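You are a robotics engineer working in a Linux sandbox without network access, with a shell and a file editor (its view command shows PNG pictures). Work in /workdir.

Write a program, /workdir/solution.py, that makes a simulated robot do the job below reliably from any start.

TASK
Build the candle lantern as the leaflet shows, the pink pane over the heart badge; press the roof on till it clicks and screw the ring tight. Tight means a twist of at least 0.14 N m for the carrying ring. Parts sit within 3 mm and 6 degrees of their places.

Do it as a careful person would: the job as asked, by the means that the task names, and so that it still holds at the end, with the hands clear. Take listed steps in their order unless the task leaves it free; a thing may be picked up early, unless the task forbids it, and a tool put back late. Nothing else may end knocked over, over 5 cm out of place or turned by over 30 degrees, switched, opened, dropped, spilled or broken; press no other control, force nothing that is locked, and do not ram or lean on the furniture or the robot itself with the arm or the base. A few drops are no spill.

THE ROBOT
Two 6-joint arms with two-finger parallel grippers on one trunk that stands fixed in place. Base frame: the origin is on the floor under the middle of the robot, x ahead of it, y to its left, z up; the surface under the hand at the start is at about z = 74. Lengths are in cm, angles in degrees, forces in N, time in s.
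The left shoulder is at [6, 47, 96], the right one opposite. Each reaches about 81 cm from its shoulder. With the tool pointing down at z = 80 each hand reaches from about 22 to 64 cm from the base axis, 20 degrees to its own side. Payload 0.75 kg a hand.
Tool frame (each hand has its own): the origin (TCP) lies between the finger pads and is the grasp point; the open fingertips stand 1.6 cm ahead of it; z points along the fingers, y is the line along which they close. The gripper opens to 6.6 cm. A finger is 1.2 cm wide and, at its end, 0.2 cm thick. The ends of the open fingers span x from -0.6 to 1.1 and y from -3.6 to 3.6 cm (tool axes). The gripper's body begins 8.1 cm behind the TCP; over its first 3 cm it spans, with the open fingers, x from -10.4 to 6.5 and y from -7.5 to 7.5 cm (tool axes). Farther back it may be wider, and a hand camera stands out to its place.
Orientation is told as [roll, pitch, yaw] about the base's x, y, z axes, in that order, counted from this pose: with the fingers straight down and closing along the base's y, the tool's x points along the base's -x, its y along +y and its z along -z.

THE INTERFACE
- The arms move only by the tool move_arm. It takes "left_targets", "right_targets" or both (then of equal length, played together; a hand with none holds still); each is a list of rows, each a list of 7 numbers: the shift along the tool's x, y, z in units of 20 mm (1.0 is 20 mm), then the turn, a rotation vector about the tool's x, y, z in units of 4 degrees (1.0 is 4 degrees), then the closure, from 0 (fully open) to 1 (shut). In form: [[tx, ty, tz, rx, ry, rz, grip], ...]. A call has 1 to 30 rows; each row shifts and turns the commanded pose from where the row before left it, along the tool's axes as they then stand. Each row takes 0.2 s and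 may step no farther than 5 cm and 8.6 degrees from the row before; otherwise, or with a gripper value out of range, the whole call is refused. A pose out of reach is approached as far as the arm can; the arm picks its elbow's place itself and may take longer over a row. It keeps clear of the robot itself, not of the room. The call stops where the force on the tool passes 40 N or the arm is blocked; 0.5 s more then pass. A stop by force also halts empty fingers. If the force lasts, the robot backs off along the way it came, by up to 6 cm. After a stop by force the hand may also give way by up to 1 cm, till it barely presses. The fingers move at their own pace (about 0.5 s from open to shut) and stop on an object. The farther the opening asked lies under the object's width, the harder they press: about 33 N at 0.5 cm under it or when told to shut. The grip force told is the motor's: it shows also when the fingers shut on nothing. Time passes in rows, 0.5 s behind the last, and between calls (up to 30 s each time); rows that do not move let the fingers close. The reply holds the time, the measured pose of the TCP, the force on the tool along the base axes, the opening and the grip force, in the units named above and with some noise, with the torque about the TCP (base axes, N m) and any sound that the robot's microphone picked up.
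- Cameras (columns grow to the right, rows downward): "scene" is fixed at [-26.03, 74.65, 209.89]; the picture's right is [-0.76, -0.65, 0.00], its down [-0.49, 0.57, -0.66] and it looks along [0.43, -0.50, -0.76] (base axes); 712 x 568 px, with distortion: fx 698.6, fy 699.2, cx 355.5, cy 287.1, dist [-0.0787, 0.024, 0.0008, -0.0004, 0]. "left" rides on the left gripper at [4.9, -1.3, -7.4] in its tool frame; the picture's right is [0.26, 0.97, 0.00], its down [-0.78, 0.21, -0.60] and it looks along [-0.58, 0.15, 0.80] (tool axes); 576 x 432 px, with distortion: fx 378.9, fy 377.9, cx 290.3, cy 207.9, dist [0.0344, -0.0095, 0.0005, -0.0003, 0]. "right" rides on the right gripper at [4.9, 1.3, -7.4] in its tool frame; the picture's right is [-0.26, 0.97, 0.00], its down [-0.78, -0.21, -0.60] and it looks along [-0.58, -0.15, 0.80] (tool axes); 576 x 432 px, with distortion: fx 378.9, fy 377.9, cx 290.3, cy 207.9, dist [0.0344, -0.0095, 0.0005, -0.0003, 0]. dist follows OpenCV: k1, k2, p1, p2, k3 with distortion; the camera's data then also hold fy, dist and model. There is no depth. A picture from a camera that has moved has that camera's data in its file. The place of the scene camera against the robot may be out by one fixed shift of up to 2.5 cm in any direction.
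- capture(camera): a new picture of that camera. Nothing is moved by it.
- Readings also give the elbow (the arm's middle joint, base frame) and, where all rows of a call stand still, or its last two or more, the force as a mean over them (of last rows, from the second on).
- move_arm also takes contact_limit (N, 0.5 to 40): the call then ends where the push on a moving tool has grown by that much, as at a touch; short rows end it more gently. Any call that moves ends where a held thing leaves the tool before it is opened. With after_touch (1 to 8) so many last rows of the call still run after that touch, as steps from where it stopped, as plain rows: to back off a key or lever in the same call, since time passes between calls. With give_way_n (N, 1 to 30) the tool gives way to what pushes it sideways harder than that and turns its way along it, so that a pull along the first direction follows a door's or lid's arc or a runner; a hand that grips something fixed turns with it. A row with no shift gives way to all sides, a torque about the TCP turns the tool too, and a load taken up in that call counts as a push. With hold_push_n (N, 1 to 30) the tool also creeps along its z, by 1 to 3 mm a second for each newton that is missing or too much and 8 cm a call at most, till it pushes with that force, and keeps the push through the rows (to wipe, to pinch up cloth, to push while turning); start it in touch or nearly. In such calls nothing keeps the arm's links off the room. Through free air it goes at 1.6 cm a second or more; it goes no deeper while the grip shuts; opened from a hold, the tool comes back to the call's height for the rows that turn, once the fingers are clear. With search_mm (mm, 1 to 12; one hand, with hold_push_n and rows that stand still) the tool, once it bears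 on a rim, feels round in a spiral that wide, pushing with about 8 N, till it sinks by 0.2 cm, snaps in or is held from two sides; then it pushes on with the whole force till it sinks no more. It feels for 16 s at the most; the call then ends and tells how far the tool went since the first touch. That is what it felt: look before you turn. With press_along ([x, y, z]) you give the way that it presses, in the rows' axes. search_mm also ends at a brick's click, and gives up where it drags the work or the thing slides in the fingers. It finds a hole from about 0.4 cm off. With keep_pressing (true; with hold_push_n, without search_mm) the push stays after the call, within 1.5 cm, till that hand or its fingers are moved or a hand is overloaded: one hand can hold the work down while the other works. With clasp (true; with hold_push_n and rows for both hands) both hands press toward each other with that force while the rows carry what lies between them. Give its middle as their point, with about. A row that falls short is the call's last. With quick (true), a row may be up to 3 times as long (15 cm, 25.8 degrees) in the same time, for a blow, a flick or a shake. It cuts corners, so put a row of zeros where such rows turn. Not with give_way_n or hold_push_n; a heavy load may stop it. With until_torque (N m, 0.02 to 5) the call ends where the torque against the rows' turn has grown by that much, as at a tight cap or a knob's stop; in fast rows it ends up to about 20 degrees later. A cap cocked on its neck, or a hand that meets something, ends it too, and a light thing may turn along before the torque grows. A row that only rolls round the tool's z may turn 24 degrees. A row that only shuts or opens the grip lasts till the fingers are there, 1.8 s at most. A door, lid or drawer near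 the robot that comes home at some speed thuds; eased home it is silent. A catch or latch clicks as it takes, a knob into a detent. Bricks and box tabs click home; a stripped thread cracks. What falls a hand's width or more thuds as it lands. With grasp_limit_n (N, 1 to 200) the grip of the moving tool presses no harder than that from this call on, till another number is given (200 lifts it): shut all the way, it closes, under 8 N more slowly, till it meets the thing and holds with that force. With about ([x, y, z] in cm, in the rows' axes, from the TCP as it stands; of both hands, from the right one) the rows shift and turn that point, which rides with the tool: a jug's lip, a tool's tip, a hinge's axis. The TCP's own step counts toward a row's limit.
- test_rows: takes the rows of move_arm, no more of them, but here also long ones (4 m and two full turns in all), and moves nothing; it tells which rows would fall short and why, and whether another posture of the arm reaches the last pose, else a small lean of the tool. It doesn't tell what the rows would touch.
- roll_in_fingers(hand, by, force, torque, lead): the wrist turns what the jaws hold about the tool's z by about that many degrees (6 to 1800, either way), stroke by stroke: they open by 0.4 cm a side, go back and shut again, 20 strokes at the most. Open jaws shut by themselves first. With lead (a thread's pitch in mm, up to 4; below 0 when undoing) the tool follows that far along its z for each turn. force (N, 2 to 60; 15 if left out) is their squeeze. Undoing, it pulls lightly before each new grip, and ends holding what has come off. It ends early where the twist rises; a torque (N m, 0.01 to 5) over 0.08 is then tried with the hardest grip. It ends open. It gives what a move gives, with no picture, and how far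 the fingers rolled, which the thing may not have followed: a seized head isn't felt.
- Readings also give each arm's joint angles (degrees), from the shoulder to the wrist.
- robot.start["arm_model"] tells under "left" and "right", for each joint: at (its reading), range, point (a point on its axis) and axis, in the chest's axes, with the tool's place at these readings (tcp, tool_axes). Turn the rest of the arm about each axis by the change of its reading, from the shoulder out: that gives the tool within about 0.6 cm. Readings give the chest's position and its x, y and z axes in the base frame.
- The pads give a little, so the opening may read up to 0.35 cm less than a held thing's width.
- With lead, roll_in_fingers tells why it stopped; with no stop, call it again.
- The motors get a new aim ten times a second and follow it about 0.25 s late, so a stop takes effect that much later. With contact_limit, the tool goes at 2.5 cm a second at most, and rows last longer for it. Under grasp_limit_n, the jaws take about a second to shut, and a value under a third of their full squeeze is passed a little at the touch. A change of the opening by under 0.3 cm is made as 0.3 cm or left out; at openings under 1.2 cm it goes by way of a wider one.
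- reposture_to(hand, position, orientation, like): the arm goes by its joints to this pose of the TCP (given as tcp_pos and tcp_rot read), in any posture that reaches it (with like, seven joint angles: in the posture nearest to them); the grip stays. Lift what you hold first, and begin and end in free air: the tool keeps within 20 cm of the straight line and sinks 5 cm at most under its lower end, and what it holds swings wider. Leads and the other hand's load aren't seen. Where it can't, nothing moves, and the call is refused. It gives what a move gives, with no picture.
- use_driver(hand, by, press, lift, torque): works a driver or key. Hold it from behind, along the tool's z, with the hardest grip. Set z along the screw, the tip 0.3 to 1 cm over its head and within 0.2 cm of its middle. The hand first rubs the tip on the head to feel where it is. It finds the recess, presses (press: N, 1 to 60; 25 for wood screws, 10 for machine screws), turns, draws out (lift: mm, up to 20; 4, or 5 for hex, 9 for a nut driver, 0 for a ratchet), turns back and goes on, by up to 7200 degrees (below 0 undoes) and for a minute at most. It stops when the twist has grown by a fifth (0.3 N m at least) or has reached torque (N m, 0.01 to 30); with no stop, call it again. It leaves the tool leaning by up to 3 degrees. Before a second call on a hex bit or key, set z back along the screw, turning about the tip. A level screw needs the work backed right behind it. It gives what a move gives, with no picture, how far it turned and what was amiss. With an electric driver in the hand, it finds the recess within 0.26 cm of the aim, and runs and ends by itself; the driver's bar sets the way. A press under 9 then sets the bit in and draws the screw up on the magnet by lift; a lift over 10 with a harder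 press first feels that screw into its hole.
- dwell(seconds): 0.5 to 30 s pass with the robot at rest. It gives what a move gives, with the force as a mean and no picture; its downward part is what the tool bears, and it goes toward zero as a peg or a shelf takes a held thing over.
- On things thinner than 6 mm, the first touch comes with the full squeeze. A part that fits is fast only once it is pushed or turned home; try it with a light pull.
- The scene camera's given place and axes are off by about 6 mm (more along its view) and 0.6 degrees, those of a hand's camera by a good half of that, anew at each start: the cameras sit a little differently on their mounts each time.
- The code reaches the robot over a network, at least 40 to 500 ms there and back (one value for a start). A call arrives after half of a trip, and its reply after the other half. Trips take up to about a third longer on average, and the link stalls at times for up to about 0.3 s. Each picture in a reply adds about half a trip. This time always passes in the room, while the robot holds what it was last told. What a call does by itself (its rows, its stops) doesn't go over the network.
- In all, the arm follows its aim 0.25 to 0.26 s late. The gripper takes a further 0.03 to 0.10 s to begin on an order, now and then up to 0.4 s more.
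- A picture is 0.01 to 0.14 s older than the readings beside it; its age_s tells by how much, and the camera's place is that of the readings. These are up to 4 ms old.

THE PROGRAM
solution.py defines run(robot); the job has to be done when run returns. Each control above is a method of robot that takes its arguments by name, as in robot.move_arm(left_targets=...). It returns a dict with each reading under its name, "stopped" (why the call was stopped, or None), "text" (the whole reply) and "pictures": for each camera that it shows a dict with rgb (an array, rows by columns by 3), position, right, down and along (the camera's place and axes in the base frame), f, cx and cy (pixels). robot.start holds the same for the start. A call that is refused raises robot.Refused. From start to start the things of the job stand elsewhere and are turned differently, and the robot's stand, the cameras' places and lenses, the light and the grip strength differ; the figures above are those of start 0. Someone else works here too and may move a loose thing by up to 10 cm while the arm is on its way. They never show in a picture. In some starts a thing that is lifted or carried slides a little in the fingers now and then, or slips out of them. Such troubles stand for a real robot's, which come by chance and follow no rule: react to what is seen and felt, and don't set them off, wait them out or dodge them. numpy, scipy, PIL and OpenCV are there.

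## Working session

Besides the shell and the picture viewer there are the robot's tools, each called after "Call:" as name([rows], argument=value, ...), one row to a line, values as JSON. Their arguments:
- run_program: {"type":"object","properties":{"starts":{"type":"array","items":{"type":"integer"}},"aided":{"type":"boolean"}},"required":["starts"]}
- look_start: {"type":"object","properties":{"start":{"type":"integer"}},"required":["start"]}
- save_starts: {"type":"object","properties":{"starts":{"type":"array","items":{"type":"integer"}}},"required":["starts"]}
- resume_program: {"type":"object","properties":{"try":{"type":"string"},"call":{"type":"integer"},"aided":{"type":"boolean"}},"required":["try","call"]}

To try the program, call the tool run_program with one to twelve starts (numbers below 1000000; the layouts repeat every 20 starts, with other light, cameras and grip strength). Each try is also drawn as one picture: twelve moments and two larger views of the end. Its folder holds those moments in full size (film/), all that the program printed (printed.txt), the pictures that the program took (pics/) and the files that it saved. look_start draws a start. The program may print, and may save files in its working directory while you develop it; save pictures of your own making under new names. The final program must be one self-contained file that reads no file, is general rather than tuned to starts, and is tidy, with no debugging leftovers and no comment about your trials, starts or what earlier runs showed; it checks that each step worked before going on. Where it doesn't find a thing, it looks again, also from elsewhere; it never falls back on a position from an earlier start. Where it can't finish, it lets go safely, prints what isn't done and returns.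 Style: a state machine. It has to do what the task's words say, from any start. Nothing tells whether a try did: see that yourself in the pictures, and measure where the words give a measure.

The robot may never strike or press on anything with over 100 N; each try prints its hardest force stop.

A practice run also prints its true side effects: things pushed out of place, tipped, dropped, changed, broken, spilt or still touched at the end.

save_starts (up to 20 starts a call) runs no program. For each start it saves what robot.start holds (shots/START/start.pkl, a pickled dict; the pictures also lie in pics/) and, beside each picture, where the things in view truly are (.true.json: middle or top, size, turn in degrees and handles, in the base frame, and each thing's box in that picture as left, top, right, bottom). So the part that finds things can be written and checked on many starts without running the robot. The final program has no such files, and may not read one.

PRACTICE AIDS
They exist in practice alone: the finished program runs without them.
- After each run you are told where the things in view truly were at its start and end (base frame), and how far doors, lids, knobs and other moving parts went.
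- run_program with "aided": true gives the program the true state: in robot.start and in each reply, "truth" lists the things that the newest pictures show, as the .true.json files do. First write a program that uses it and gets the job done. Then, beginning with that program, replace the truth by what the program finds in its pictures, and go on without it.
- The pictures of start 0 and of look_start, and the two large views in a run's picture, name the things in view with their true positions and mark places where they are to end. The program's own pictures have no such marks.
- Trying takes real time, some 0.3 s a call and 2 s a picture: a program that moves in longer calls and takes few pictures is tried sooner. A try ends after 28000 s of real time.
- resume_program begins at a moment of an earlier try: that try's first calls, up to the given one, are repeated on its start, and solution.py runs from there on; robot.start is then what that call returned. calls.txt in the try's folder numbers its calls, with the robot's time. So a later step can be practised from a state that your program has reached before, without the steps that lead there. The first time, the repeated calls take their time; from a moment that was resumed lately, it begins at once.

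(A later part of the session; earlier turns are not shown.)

```bash
cd /workdir && ls && ls src && wc -l src/*.py && ls runs | tail -10 && cat build.py && cat rep.sh
```

```text
auto
build.py
cal.pkl
dev.py
dev_main.py
ds.py
dv.py
e1.py
lg.sh
mont.py
o0.txt
o1.txt
off.py
old
p1.py
p2.py
p3.py
pics
probe3.py
probe4.py
rep.sh
ringlog.py
runs
shots
solution.py
src
start0
sub.py
t1.txt
t11.py
t12.py
v
x1.py
x2.py
a_geom.py
b_vision.py
c_arm.py
d_bodies.py
e_things.py
f_rig.py
g_eyes.py
h_hands.py
i_job.py
probe_base.py
   111 src/a_geom.py
   353 src/b_vision.py
   148 src/c_arm.py
    66 src/d_bodies.py
   257 src/e_things.py
   283 src/f_rig.py
   291 src/g_eyes.py
   246 src/h_hands.py
   461 src/i_job.py
    42 src/probe_base.py
  2258 total
027_start89
027_start90
027_start91
027_start92
027_start93
027_start98
028_start87
029_start92
030_start87
031_start92
"""build.py final | dev [resume.pkl [state]] [+extra.py]"""
import sys,glob
src=''.join(open(p).read() for p in sorted(glob.glob('/workdir/src/[a-z]_*.py')))
a=sys.argv[1:]; extra=[x[1:] for x in a if x[0]=='+']; a=[x for x in a if x[0]!='+']+[None,None]
if a[0]=='final': src=''.join(l for l in src.splitlines(True) if not l.rstrip().endswith('# DBG'))
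else: src+=''.join(open(x).read() for x in extra)+'\nRESUME,RESUME_STATE,KEEP=%r,%r,False\n'%(a[1] and '/workdir/'+a[1],a[2])+open('/workdir/dev_main.py').read()
compile(src,'s','exec'); open('/workdir/solution.py','w').write(src)
#!/bin/bash
# rep.sh RUN : compact report
for r in runs/$1_*; do echo -n "== ${r:9} "; grep -E "INSERTED" $r/dbg.txt | sed 's/ pane//' | awk '{printf "%s%s%s ", substr($4,1,2), $5, ($6=="[0" && $7=="0]") ? "" : "+"}'; echo -n "| "; grep -E " sits " $r/dbg.txt | sed 's/.*\[//; s/\]//; s/-//g' | awk '{for(i=1;i<=3;i++) if($i>m) m=$i; if($4>t) t=$4} END {printf "sit %s %s ", m, t}'; grep " push " $r/dbg.txt | tail -1 | awk '{printf "push %d ", $4}'; grep " stroke " $r/dbg.txt | tail -1 | awk '{printf "turn %d ", $NF+$4}';  grep tighten $r/dbg.txt | awk '{n++; v=$4} END {printf "%dx %s ", n, v}'; grep -E "SETBACK|SITS|view failed|no base|Traceback" $r/dbg.txt | sed 's/ [0-9]*s / /; s/SETBACK the //' | cut -c1-60 | tr '\n' ';'; echo; done
```

```bash
cd /workdir && python build.py dev && cat src/a_geom.py src/b_vision.py
```

```text
import contextlib
import functools
import itertools

import cv2
import numpy as np
from scipy.spatial import ConvexHull
from scipy.spatial.transform import Rotation

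# ----------------------------------------------------------------------------------------------
# Poses (4 x 4 matrices; centimetres, and degrees at the interfaces)
# ----------------------------------------------------------------------------------------------
X, Y, Z = np.eye(3)
TOOL_DOWN = np.diag([-1.0, 1.0, -1.0])


def unit(v):
    v = np.asarray(v, float)
    return v / np.maximum(np.linalg.norm(v, axis=-1, keepdims=True), 1e-12)


def norm(v):
    return float(np.linalg.norm(v))


def wrap(angle, period=360.0):
    return (angle + period / 2) % period - period / 2


def rot(vector):
    """Rotation matrix of a rotation vector in radians."""
    return cv2.Rodrigues(np.asarray(vector, float))[0]


def rotvec(matrix):
    return Rotation.from_matrix(matrix[:3, :3]).as_rotvec()


def pose(rotation=None, position=(0.0, 0.0, 0.0)):
    out = np.eye(4)
    if rotation is not None:
        out[:3, :3] = rotation
    out[:3, 3] = position
    return out


def shift(x=0.0, y=0.0, z=0.0):
    return pose(None, (x, y, z))


def turn(axis, degrees):
    return pose(rot(np.asarray(axis, float) * np.radians(degrees)))


def inv(t):
    return pose(t[:3, :3].T, -t[:3, :3].T @ t[:3, 3])


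def apply(t, points):
    return np.asarray(points, float) @ t[:3, :3].T + t[:3, 3]


def upright(x, y, z, yaw=0.0):
    return shift(x, y, z) @ turn(Z, yaw)


def yaw_of(t):
    return float(np.degrees(np.arctan2(t[1, 0] - t[0, 1], t[0, 0] + t[1, 1])))


def angle_between(a, b):
    return float(np.degrees(np.arccos(np.clip(unit(a) @ unit(b), -1.0, 1.0))))


def tilt_of(t):
    return angle_between(t[:3, 2], Z)


def swing(a, b):
    """The smallest rotation that takes direction a to direction b."""
    return rot(unit(np.cross(a, b)) * np.radians(angle_between(a, b)))


def frame_from(z, y, position=(0.0, 0.0, 0.0)):
    z = unit(z)
    x = unit(np.cross(y, z))
    return pose(np.column_stack([x, np.cross(z, x), z]), position)


def gap(a, b):
    """Distance and angle between two poses."""
    return norm(a[:3, 3] - b[:3, 3]), float(np.degrees(norm(rotvec(inv(a) @ b))))


def blend(a, b, share):
    return pose(a[:3, :3] @ rot(share * rotvec(inv(a) @ b)), a[:3, 3] + share * (b[:3, 3] - a[:3, 3]))


def in_radians(step):
    return np.concatenate([step[:3], np.radians(step[3:])])


def nudge(t, step):
    """Pose t moved by a small shift and turn, both in the parent's axes, about its own origin."""
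    return pose(rot(step[3:6]) @ t[:3, :3], t[:3, 3] + step[:3])


def offset(a, b):
    """The nudge that takes pose a to pose b."""
    return np.concatenate([b[:3, 3] - a[:3, 3], rotvec(b[:3, :3] @ a[:3, :3].T)])

# ----------------------------------------------------------------------------------------------
# Shapes: unions of convex pieces, each with a paint
# ----------------------------------------------------------------------------------------------
def box(xs, ys, zs):
    return np.array([(x, y, z) for x in xs for y in ys for z in zs], float)


def rounded_box(half_x, half_y, radius, levels):
    """A slab with round corners; levels are (inset, height) pairs."""
    arc = np.radians([0.0, 30.0, 60.0, 90.0])
    return np.array([(sx * (half_x - radius + (radius - inset) * np.cos(a)),
                      sy * (half_y - radius + (radius - inset) * np.sin(a)), z)
                     for inset, z in levels for sx in (1, -1) for sy in (1, -1) for a in arc])


def lathe(profile, sides=36):
    """A body of revolution about z; the profile holds (radius, height) pairs."""
    angles = np.arange(sides) * 2 * np.pi / sides
    return np.array([(r * np.cos(a), r * np.sin(a), z) for r, z in profile for a in angles])


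def torus(major, minor, height, pieces=20):
    """The convex pieces of a loop that stands in the x-z plane."""
    tube = np.arange(12) * np.pi / 6
    cuts = [[((major + minor * np.cos(t)) * np.cos(a), minor * np.sin(t),
              height + (major + minor * np.cos(t)) * np.sin(a)) for t in tube]
            for a in np.arange(pieces + 1) * 2 * np.pi / pieces]
    return [np.array(a + b) for a, b in zip(cuts, cuts[1:])]


class Piece:
    def __init__(self, corners, paint):
        self.corners, self.paint = np.asarray(corners, float), paint
        self.planes = np.unique(ConvexHull(self.corners).equations.round(4) + 0.0, axis=0)
        self.middle = self.corners.mean(0)
        self.radius = np.linalg.norm(self.corners - self.middle, axis=1).max()

    def moved(self, t, paint):
        return Piece(apply(t, self.corners), paint)

    def entry(self, eye, rays):
        """How far along each unit ray from the eye the piece begins; infinite where it is missed."""
        out = np.full(len(rays), np.inf)
        to_middle = self.middle - eye
        near = (rays @ to_middle) ** 2 > to_middle @ to_middle - self.radius ** 2
        if near.any():
            slope = rays[near] @ self.planes[:, :3].T
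            slope[slope == 0] = 1e-12
            cross = -(self.planes[:, :3] @ eye + self.planes[:, 3]) / slope
            enter = np.where(slope < 0, cross, 0.0).max(1)
            leave = np.where(slope > 0, cross, np.inf).min(1)
            out[near] = np.where(enter < leave, enter, np.inf)
        return out

    def distance(self, points):
        """A lower bound of the points' distance from the piece; negative inside it."""
        return (points @ self.planes[:, :3].T + self.planes[:, 3]).max(-1)


def outline(shape, eye, spacing):
    """Points on the visible outline of a shape, their outward directions and their paints.

    The eye is given in the shape's axes and the spacing is an angle. Pieces without a paint only hide others.
    """
    points, outward, paints = [], [], []
    for piece in shape:
        if piece.paint is None:
            continue
        view = frame_from(piece.middle - eye, (0.31, 0.83, 0.47), eye)
        seen = apply(inv(view), piece.corners)
        if seen[:, 2].min() < 0.1:
            continue
        flat = seen[:, :2] / seen[:, 2:]
        order = cv2.convexHull((1e4 * flat).astype(np.float32), returnPoints=False).ravel()
        after = np.roll(order, -1)
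        reach = np.concatenate([[0.0], np.cumsum(np.linalg.norm(flat[after] - flat[order], axis=1))])
        at = np.arange(spacing / 2, reach[-1], spacing)
        edge = np.searchsorted(reach, at, side="right") - 1
        start, end = piece.corners[order[edge]], piece.corners[after[edge]]
        share = (at - reach[edge]) / (reach[edge + 1] - reach[edge])
        normal = unit(np.cross(end - start, start - eye))
        points.append(start + share[:, None] * (end - start))
        outward.append(normal * np.sign(np.sum(normal * (start - piece.middle), axis=1))[:, None])
        paints += [piece.paint] * len(at)
    if not paints:
        return np.zeros((0, 3)), np.zeros((0, 3)), np.array([], str)
    points, outward, paints = np.concatenate(points), np.concatenate(outward), np.array(paints)
    depth = np.linalg.norm(points - eye, axis=1)
    keep = np.ones(len(points), bool)
    for aside in (0.001, 0.008):
        rays = unit(unit(points - eye) + aside * outward)
        for piece in shape:
            entry = piece.entry(eye, rays)
            keep &= ~((entry < depth + 0.1) | (np.isfinite(entry) & (paints == piece.paint)))
    return points[keep], outward[keep], paints[keep]


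# ----------------------------------------------------------------------------------------------
# Pictures and colours (colours are relative to the grey of the table)
# ----------------------------------------------------------------------------------------------
def ramp(value, zero, one):
    return np.clip((value - zero) / (one - zero), 0.0, 1.0)


def likeness(paint, rgb):
    """How much each colour looks like a paint, from 0 to 1."""
    r, g, b = rgb[..., 0], rgb[..., 1], rgb[..., 2]
    top = np.maximum(np.maximum(r, g), b) + 0.03
    spread = (top - 0.03 - np.minimum(np.minimum(r, g), b)) / top
    if paint.startswith("glossy"):
        return np.maximum(likeness(paint.split()[1], rgb), ramp(top, 1.2, 1.4))
    if paint == "black":
        return ramp(top, 0.72, 0.5) * ramp(spread * top, 0.14, 0.07)
    if paint == "brass":
        return ramp((g - b) / top, 0.27, 0.42) * ramp((r - g) / top, -0.02, 0.05) * ramp(top, 0.14, 0.24)
    if paint == "yellow":
        return ramp((g - b) / top, 0.3, 0.45) * ramp((r - g) / top, 0.32, 0.24) * ramp((r - g) / top, -0.25, -0.1)
    if paint == "pink":
        return ramp((r - g) / top, 0.2, 0.35) * ramp((b - g) / top, -0.02, 0.08) * ramp(top, 0.2, 0.3)
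    if paint == "green":
        return ramp((g - np.maximum(r, b)) / top, 0.08, 0.22) * ramp(top, 0.18, 0.28)
    if paint == "blue":
        return ramp((b - r) / top, 0.25, 0.45) * ramp((b - g) / top, 0.05, 0.2) * ramp(top, 0.2, 0.3)
    if paint == "red":
        return ramp((r - g) / top, 0.35, 0.5) * ramp((b - g) / top, -0.08, 0.0) * ramp(top, 0.25, 0.4)
    if paint == "wood":
        return ramp((r - g) / top, 0.1, 0.2) * ramp((g - b) / top, 0.03, 0.09) * ramp((g - b) / top, 0.42, 0.32)
    if paint == "cream":
        return (ramp((g - b) / top, 0.04, 0.085) * ramp((g - b) / top, 0.32, 0.24)
                * ramp(np.abs(r - g - 0.03 * top) / top, 0.12, 0.07) * ramp(top, 0.35, 0.5))
    return ramp(spread, 0.13, 0.07) * ramp(top, 0.52, 0.68)


def table_grey(rgb):
    """The commonest pale colour of a picture."""
    pixels = cv2.blur(rgb, (5, 5))[::5, ::5].reshape(-1, 3) + 1.0
    tint = np.log(pixels[:, [0, 2]] / pixels[:, [1]])
    pale = (pixels.mean(1) > 90) & (np.abs(tint).max(1) < 0.25)
    if pale.sum() < 50:
        return np.full(3, 160.0)
    chosen, centre = pale, np.median(tint[pale], axis=0)
    for _ in range(5):
        away = np.abs(tint - centre).max(1)
        chosen = pale & (away <= max(0.03, np.percentile(away[pale], 10)))
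        centre = tint[chosen].mean(0)
    return np.median(pixels[chosen], axis=0)


class Picture:
    """A camera picture with its lens, the camera's pose and a mask of what the hand hides."""

    def __init__(self, data, camera, grey):
        self.raw, self.camera, self.grey = data["rgb"], camera, np.asarray(grey, np.float32)
        self.focal = np.array([data["f"], data.get("fy", data["f"])], float)
        self.centre = np.array([data["cx"], data["cy"]], float)
        self.dist = np.array(data.get("dist", np.zeros(5)), float)
        self.blind = np.ones(self.raw.shape[:2], np.uint8)
        self.blind[3:-3, 3:-3] = 0
        self.murky, self.passers = self.blind.copy(), []  # where the other hand is, and its (shape, place) pairs
        self.maps = {}

    @property
    def eye(self):
        return self.camera[:3, 3]

    def project(self, points):
        """Pixels of points; those far out of view come out far outside the picture."""
        seen = apply(inv(self.camera), points)
        depth = np.maximum(seen[..., 2], 1e-3)
        x, y = seen[..., 0] / depth, seen[..., 1] / depth
        k1, k2, p1, p2, k3 = self.dist
        r2 = np.minimum(x * x + y * y, 1.5)
        gain = 1 + r2 * (k1 + r2 * (k2 + r2 * k3))
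        bent = np.stack([x * gain + 2 * p1 * x * y + p2 * (r2 + 2 * x * x),
                         y * gain + 2 * p2 * x * y + p1 * (r2 + 2 * y * y)], -1)
        bent[seen[..., 2] < 1e-3] = 50.0
        return np.clip(bent, -50.0, 50.0) * self.focal + self.centre

    def rays(self, pixels):
        lens = np.array([[self.focal[0], 0, self.centre[0]], [0, self.focal[1], self.centre[1]], [0, 0, 1]])
        flat = cv2.undistortPoints(np.array(pixels, float).reshape(-1, 1, 2), lens, self.dist).reshape(-1, 2)
        return unit(np.column_stack([flat, np.ones(len(flat))])) @ self.camera[:3, :3].T

    def at_height(self, pixels, z):
        rays = self.rays(pixels)
        return self.eye + rays * ((z - self.eye[2]) / np.minimum(rays[:, 2], -1e-3))[:, None]

    def colours(self, pixels):
        """Interpolated colours at a two-dimensional array of pixels."""
        pixels = pixels.astype(np.float32)
        return cv2.remap(self.raw.astype(np.float32), pixels[..., 0], pixels[..., 1], cv2.INTER_LINEAR,
                         borderMode=cv2.BORDER_REPLICATE) / self.grey

    def paint_map(self, paint):
        if paint not in self.maps:
            painted = likeness(paint, cv2.GaussianBlur(self.raw.astype(np.float32), (0, 0), 1.0) / self.grey)
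            self.maps[paint] = cv2.GaussianBlur(painted.astype(np.float32), (0, 0), 1.5)
        return self.maps[paint]

    def look_up(self, image, pixels):
        """The nearest values of an image; pixels outside it get those of its border."""
        index = np.rint(pixels).astype(int)
        return image[np.clip(index[..., 1], 0, image.shape[0] - 1), np.clip(index[..., 0], 0, image.shape[1] - 1)]

    def shows(self, pixels, black=True):
        """Where the picture can be used; black things cannot be told from the other hand even before it."""
        return (self.look_up(self.blind, pixels) | self.look_up(self.murky, pixels) & black) == 0

    def cover(self, shape, place, margin):
        """The mask of a shape at a place, with a margin in pixels."""
        mask = np.zeros(self.blind.shape, np.uint8)
        for piece in shape:
            corners = apply(place, piece.corners)
            if len(corners) <= 24:
                shares = np.linspace(0.0, 0.5, 7)[:, None, None, None]
                corners = (corners[:, None] * shares + corners[None] * (1 - shares)).reshape(-1, 3)
            seen = apply(inv(self.camera), corners)
            corners = corners[np.hypot(seen[:, 0], seen[:, 1]) < 2.5 * seen[:, 2]]
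            if len(corners) > 2:
                cv2.fillConvexPoly(mask, cv2.convexHull(np.rint(self.project(corners)).astype(np.int32)), 1)
        return cv2.dilate(mask, cv2.getStructuringElement(cv2.MORPH_ELLIPSE, (2 * margin + 1, 2 * margin + 1)))


# ----------------------------------------------------------------------------------------------
# Fitting a shape's outline to the edges in pictures
# ----------------------------------------------------------------------------------------------
def hidden(points, eye, scenery):
    """Which points lie behind something of the scenery, a list of (shape, place) pairs."""
    out = np.zeros(len(points), bool)
    for shape, place in scenery:
        local, at = apply(inv(place), points), apply(inv(place), eye)
        rays, depth = unit(local - at), np.linalg.norm(local - at, axis=1)
        for piece in shape:
            out |= piece.entry(at, rays) < depth - 0.05
    return out


def match_edges(picture, shape, place, reach, scenery=()):
    """For each outline point in view: the point, the edge's normal, the edge's pixel, and if one was found."""
    eye = apply(inv(place), picture.eye)
    points, outward, paints = outline(shape, eye, (4.0 if reach > 5 else 2.5) / picture.focal[0])
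    pixels = picture.project(apply(place, points))
    normals = unit(picture.project(apply(place, points + 0.01 * outward)) - pixels)
    keep = picture.shows(pixels, paints == "black") & picture.shows(pixels + 3 * normals, paints == "black")
    for margin, things in ((0.0, scenery), (-0.2, picture.passers), (0.3, picture.passers)):
        keep[keep] = ~hidden(apply(place, (points + margin * outward)[keep]), picture.eye, things)
    points, paints, pixels, normals = points[keep], paints[keep], pixels[keep], normals[keep]
    if not len(points):
        return points, normals, pixels, np.zeros(0, bool)
    steps = np.arange(-reach - 5.0, reach + 5.25, 0.5)
    lines = pixels[:, None] + normals[:, None] * steps[:, None]
    along = normals[:, None, ::-1] * (1.0, -1.0)
    colours = sum(picture.colours(lines + side * along) for side in (-1.0, 0.0, 1.0)) / 3
    inside = np.zeros(colours.shape[:2])
    for paint in set(paints):
        inside[paints == paint] = likeness(paint, colours[paints == paint])
    total = np.cumsum(inside, axis=1)
    index = np.arange(10, len(steps) - 10)
    score = (total[:, index - 1] - total[:, index - 6] - total[:, index + 5] + total[:, index]) / 5
    score *= picture.shows(lines[:, index], (paints == "black")[:, None])
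    best = np.argmax(score * np.exp(-0.5 * (steps[index] / (1.5 * reach)) ** 2), axis=1)
    rows = np.arange(len(points))
    found = score[rows, best] > 0.3
    best = index[best]
    contrast = unit(colours[rows, best + 5] - colours[rows, best - 5])
    level = np.einsum("nkc,nc->nk", colours, contrast)
    near = best[:, None] + np.arange(-5, 6)
    slope = sum(level[rows[:, None], near + k] - level[rows[:, None], near - k] for k in (1, 2))
    peak = 1 + np.argmax(slope[:, 1:-1], axis=1)
    before, top, after = (slope[rows, peak + k] for k in (-1, 0, 1))
    fine = np.clip(0.5 * (after - before) / np.maximum(2 * top - before - after, 1e-6), -1.0, 1.0)
    return points, normals, pixels + normals * (steps[near[rows, peak]] + 0.5 * fine)[:, None], found


class Fit:
    """A pose, how well the outline there is backed by edges, and the information that they give about it."""

    def __init__(self, place, support, matched, information):
        self.place, self.support, self.matched, self.information = place, support, matched, information


def fit_shape(pictures, shape, guess, slack, reaches=(10, 6, 4, 3, 2), prior=None, scenery=()):
    """Moves a shape from a guessed pose onto its edges.

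    The slack gives how far the pose may stray from the prior (by default the guess) in the shape's own axes:
    three shifts and three turns.
    """
    place, prior = guess, guess if prior is None else prior
    axes = np.kron(np.eye(2), prior[:3, :3])
    spring = axes @ np.diag(1.0 / in_radians(slack) ** 2) @ axes.T
    information, misses, expected = np.zeros((6, 6)), np.zeros(0), 0
    for reach in reaches:
        matches = [(picture, *match_edges(picture, shape, place, reach, scenery)) for picture in pictures]
        expected = sum(len(found) for *_, found in matches)
        for scale in (reach / 2, reach / 4, reach / 5):
            slopes, misses = [], []
            for picture, points, normals, edges, found in matches:
                world, normal = apply(place, points[found]), normals[found]
                pixels = picture.project(world)
                pull = np.stack([np.sum((picture.project(world + 1e-3 * axis) - pixels) * normal, axis=1)
                                 for axis in np.eye(3)], 1) * 1e3
                slopes.append(np.column_stack([pull, np.cross(world - place[:3, 3], pull)]))
                misses.append(np.sum((edges[found] - pixels) * normal, axis=1))
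            slopes, misses = np.concatenate(slopes), np.concatenate(misses)
            weighted = slopes.T / (1 + (misses / scale) ** 2) / (1.0 + scale) ** 2
            information = weighted @ slopes
            place = nudge(place, np.linalg.solve(information + spring,
                                                 weighted @ misses + spring @ offset(place, prior)))
    matched = int(np.sum(np.abs(misses) < reaches[-1] / 2))
    return Fit(place, matched / max(expected, 1), matched, information)


def evidence(pictures, paint, points):
    """How much of a paint the pictures that show them have at some points, on average."""
    total, count = 0.0, 0.3
    for picture in pictures:
        pixels = picture.project(points)
        shown = picture.shows(pixels)
        total, count = total + picture.look_up(picture.paint_map(paint), pixels) * shown, count + shown
    return total / count


def seeds(pictures, paint, height, size, area, count):
    """The places at a height, within an area (x0, x1, y0, y1), round which most of a paint is seen."""
    grid = np.stack(np.meshgrid(np.arange(area[0], area[1], 0.4), np.arange(area[2], area[3], 0.4), [height]), -1)
    painted = evidence(pictures, paint, grid[:, :, 0]).astype(np.float32)
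    amount = cv2.GaussianBlur(painted, (0, 0), size / 3 / 0.4, borderType=cv2.BORDER_CONSTANT)
    peaks = np.argwhere((amount == cv2.dilate(amount, np.ones((7, 7)))) & (amount > 0.05))
    return [grid[row, column, 0] for row, column in sorted(peaks, key=lambda p: -amount[p[0], p[1]])[:count]]


def hunt(picture, shape, guesses, radius):
    """Slides each guessed pose over the table by up to a radius; returns (score, pose) pairs, best first."""
    results = []
    for guess in guesses:
        points, outward, paints = outline(shape, apply(inv(guess), picture.eye), 6.0 / picture.focal[0])
        if len(points) < 8:
            continue
        pixels = picture.project(apply(guess, points))
        normals = 2.5 * unit(picture.project(apply(guess, points + 0.01 * outward)) - pixels)
        span = radius * picture.focal[0] / norm(guess[:3, 3] - picture.eye)
        steps = np.linspace(-span, span, 2 * int(min(span / 2.5, 12)) + 1)
        slides = np.stack(np.meshgrid(steps, steps), -1).reshape(-1, 1, 2)
        score = np.zeros(len(slides))
        for paint in set(paints):
            at, normal, painted = pixels[paints == paint] + slides, normals[paints == paint], picture.paint_map(paint)
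            step = picture.look_up(painted, at - normal) - picture.look_up(painted, at + normal)
            score += np.sum(np.maximum(step, 0.0) * picture.shows(at), axis=1)
        middle = apply(guess, points.mean(0))
        moved = picture.at_height(picture.project(middle) + slides[np.argmax(score), 0], middle[2])[0]
        results.append((score.max() / len(points), pose(None, moved - middle) @ guess))
    return sorted(results, key=lambda result: -result[0])
```

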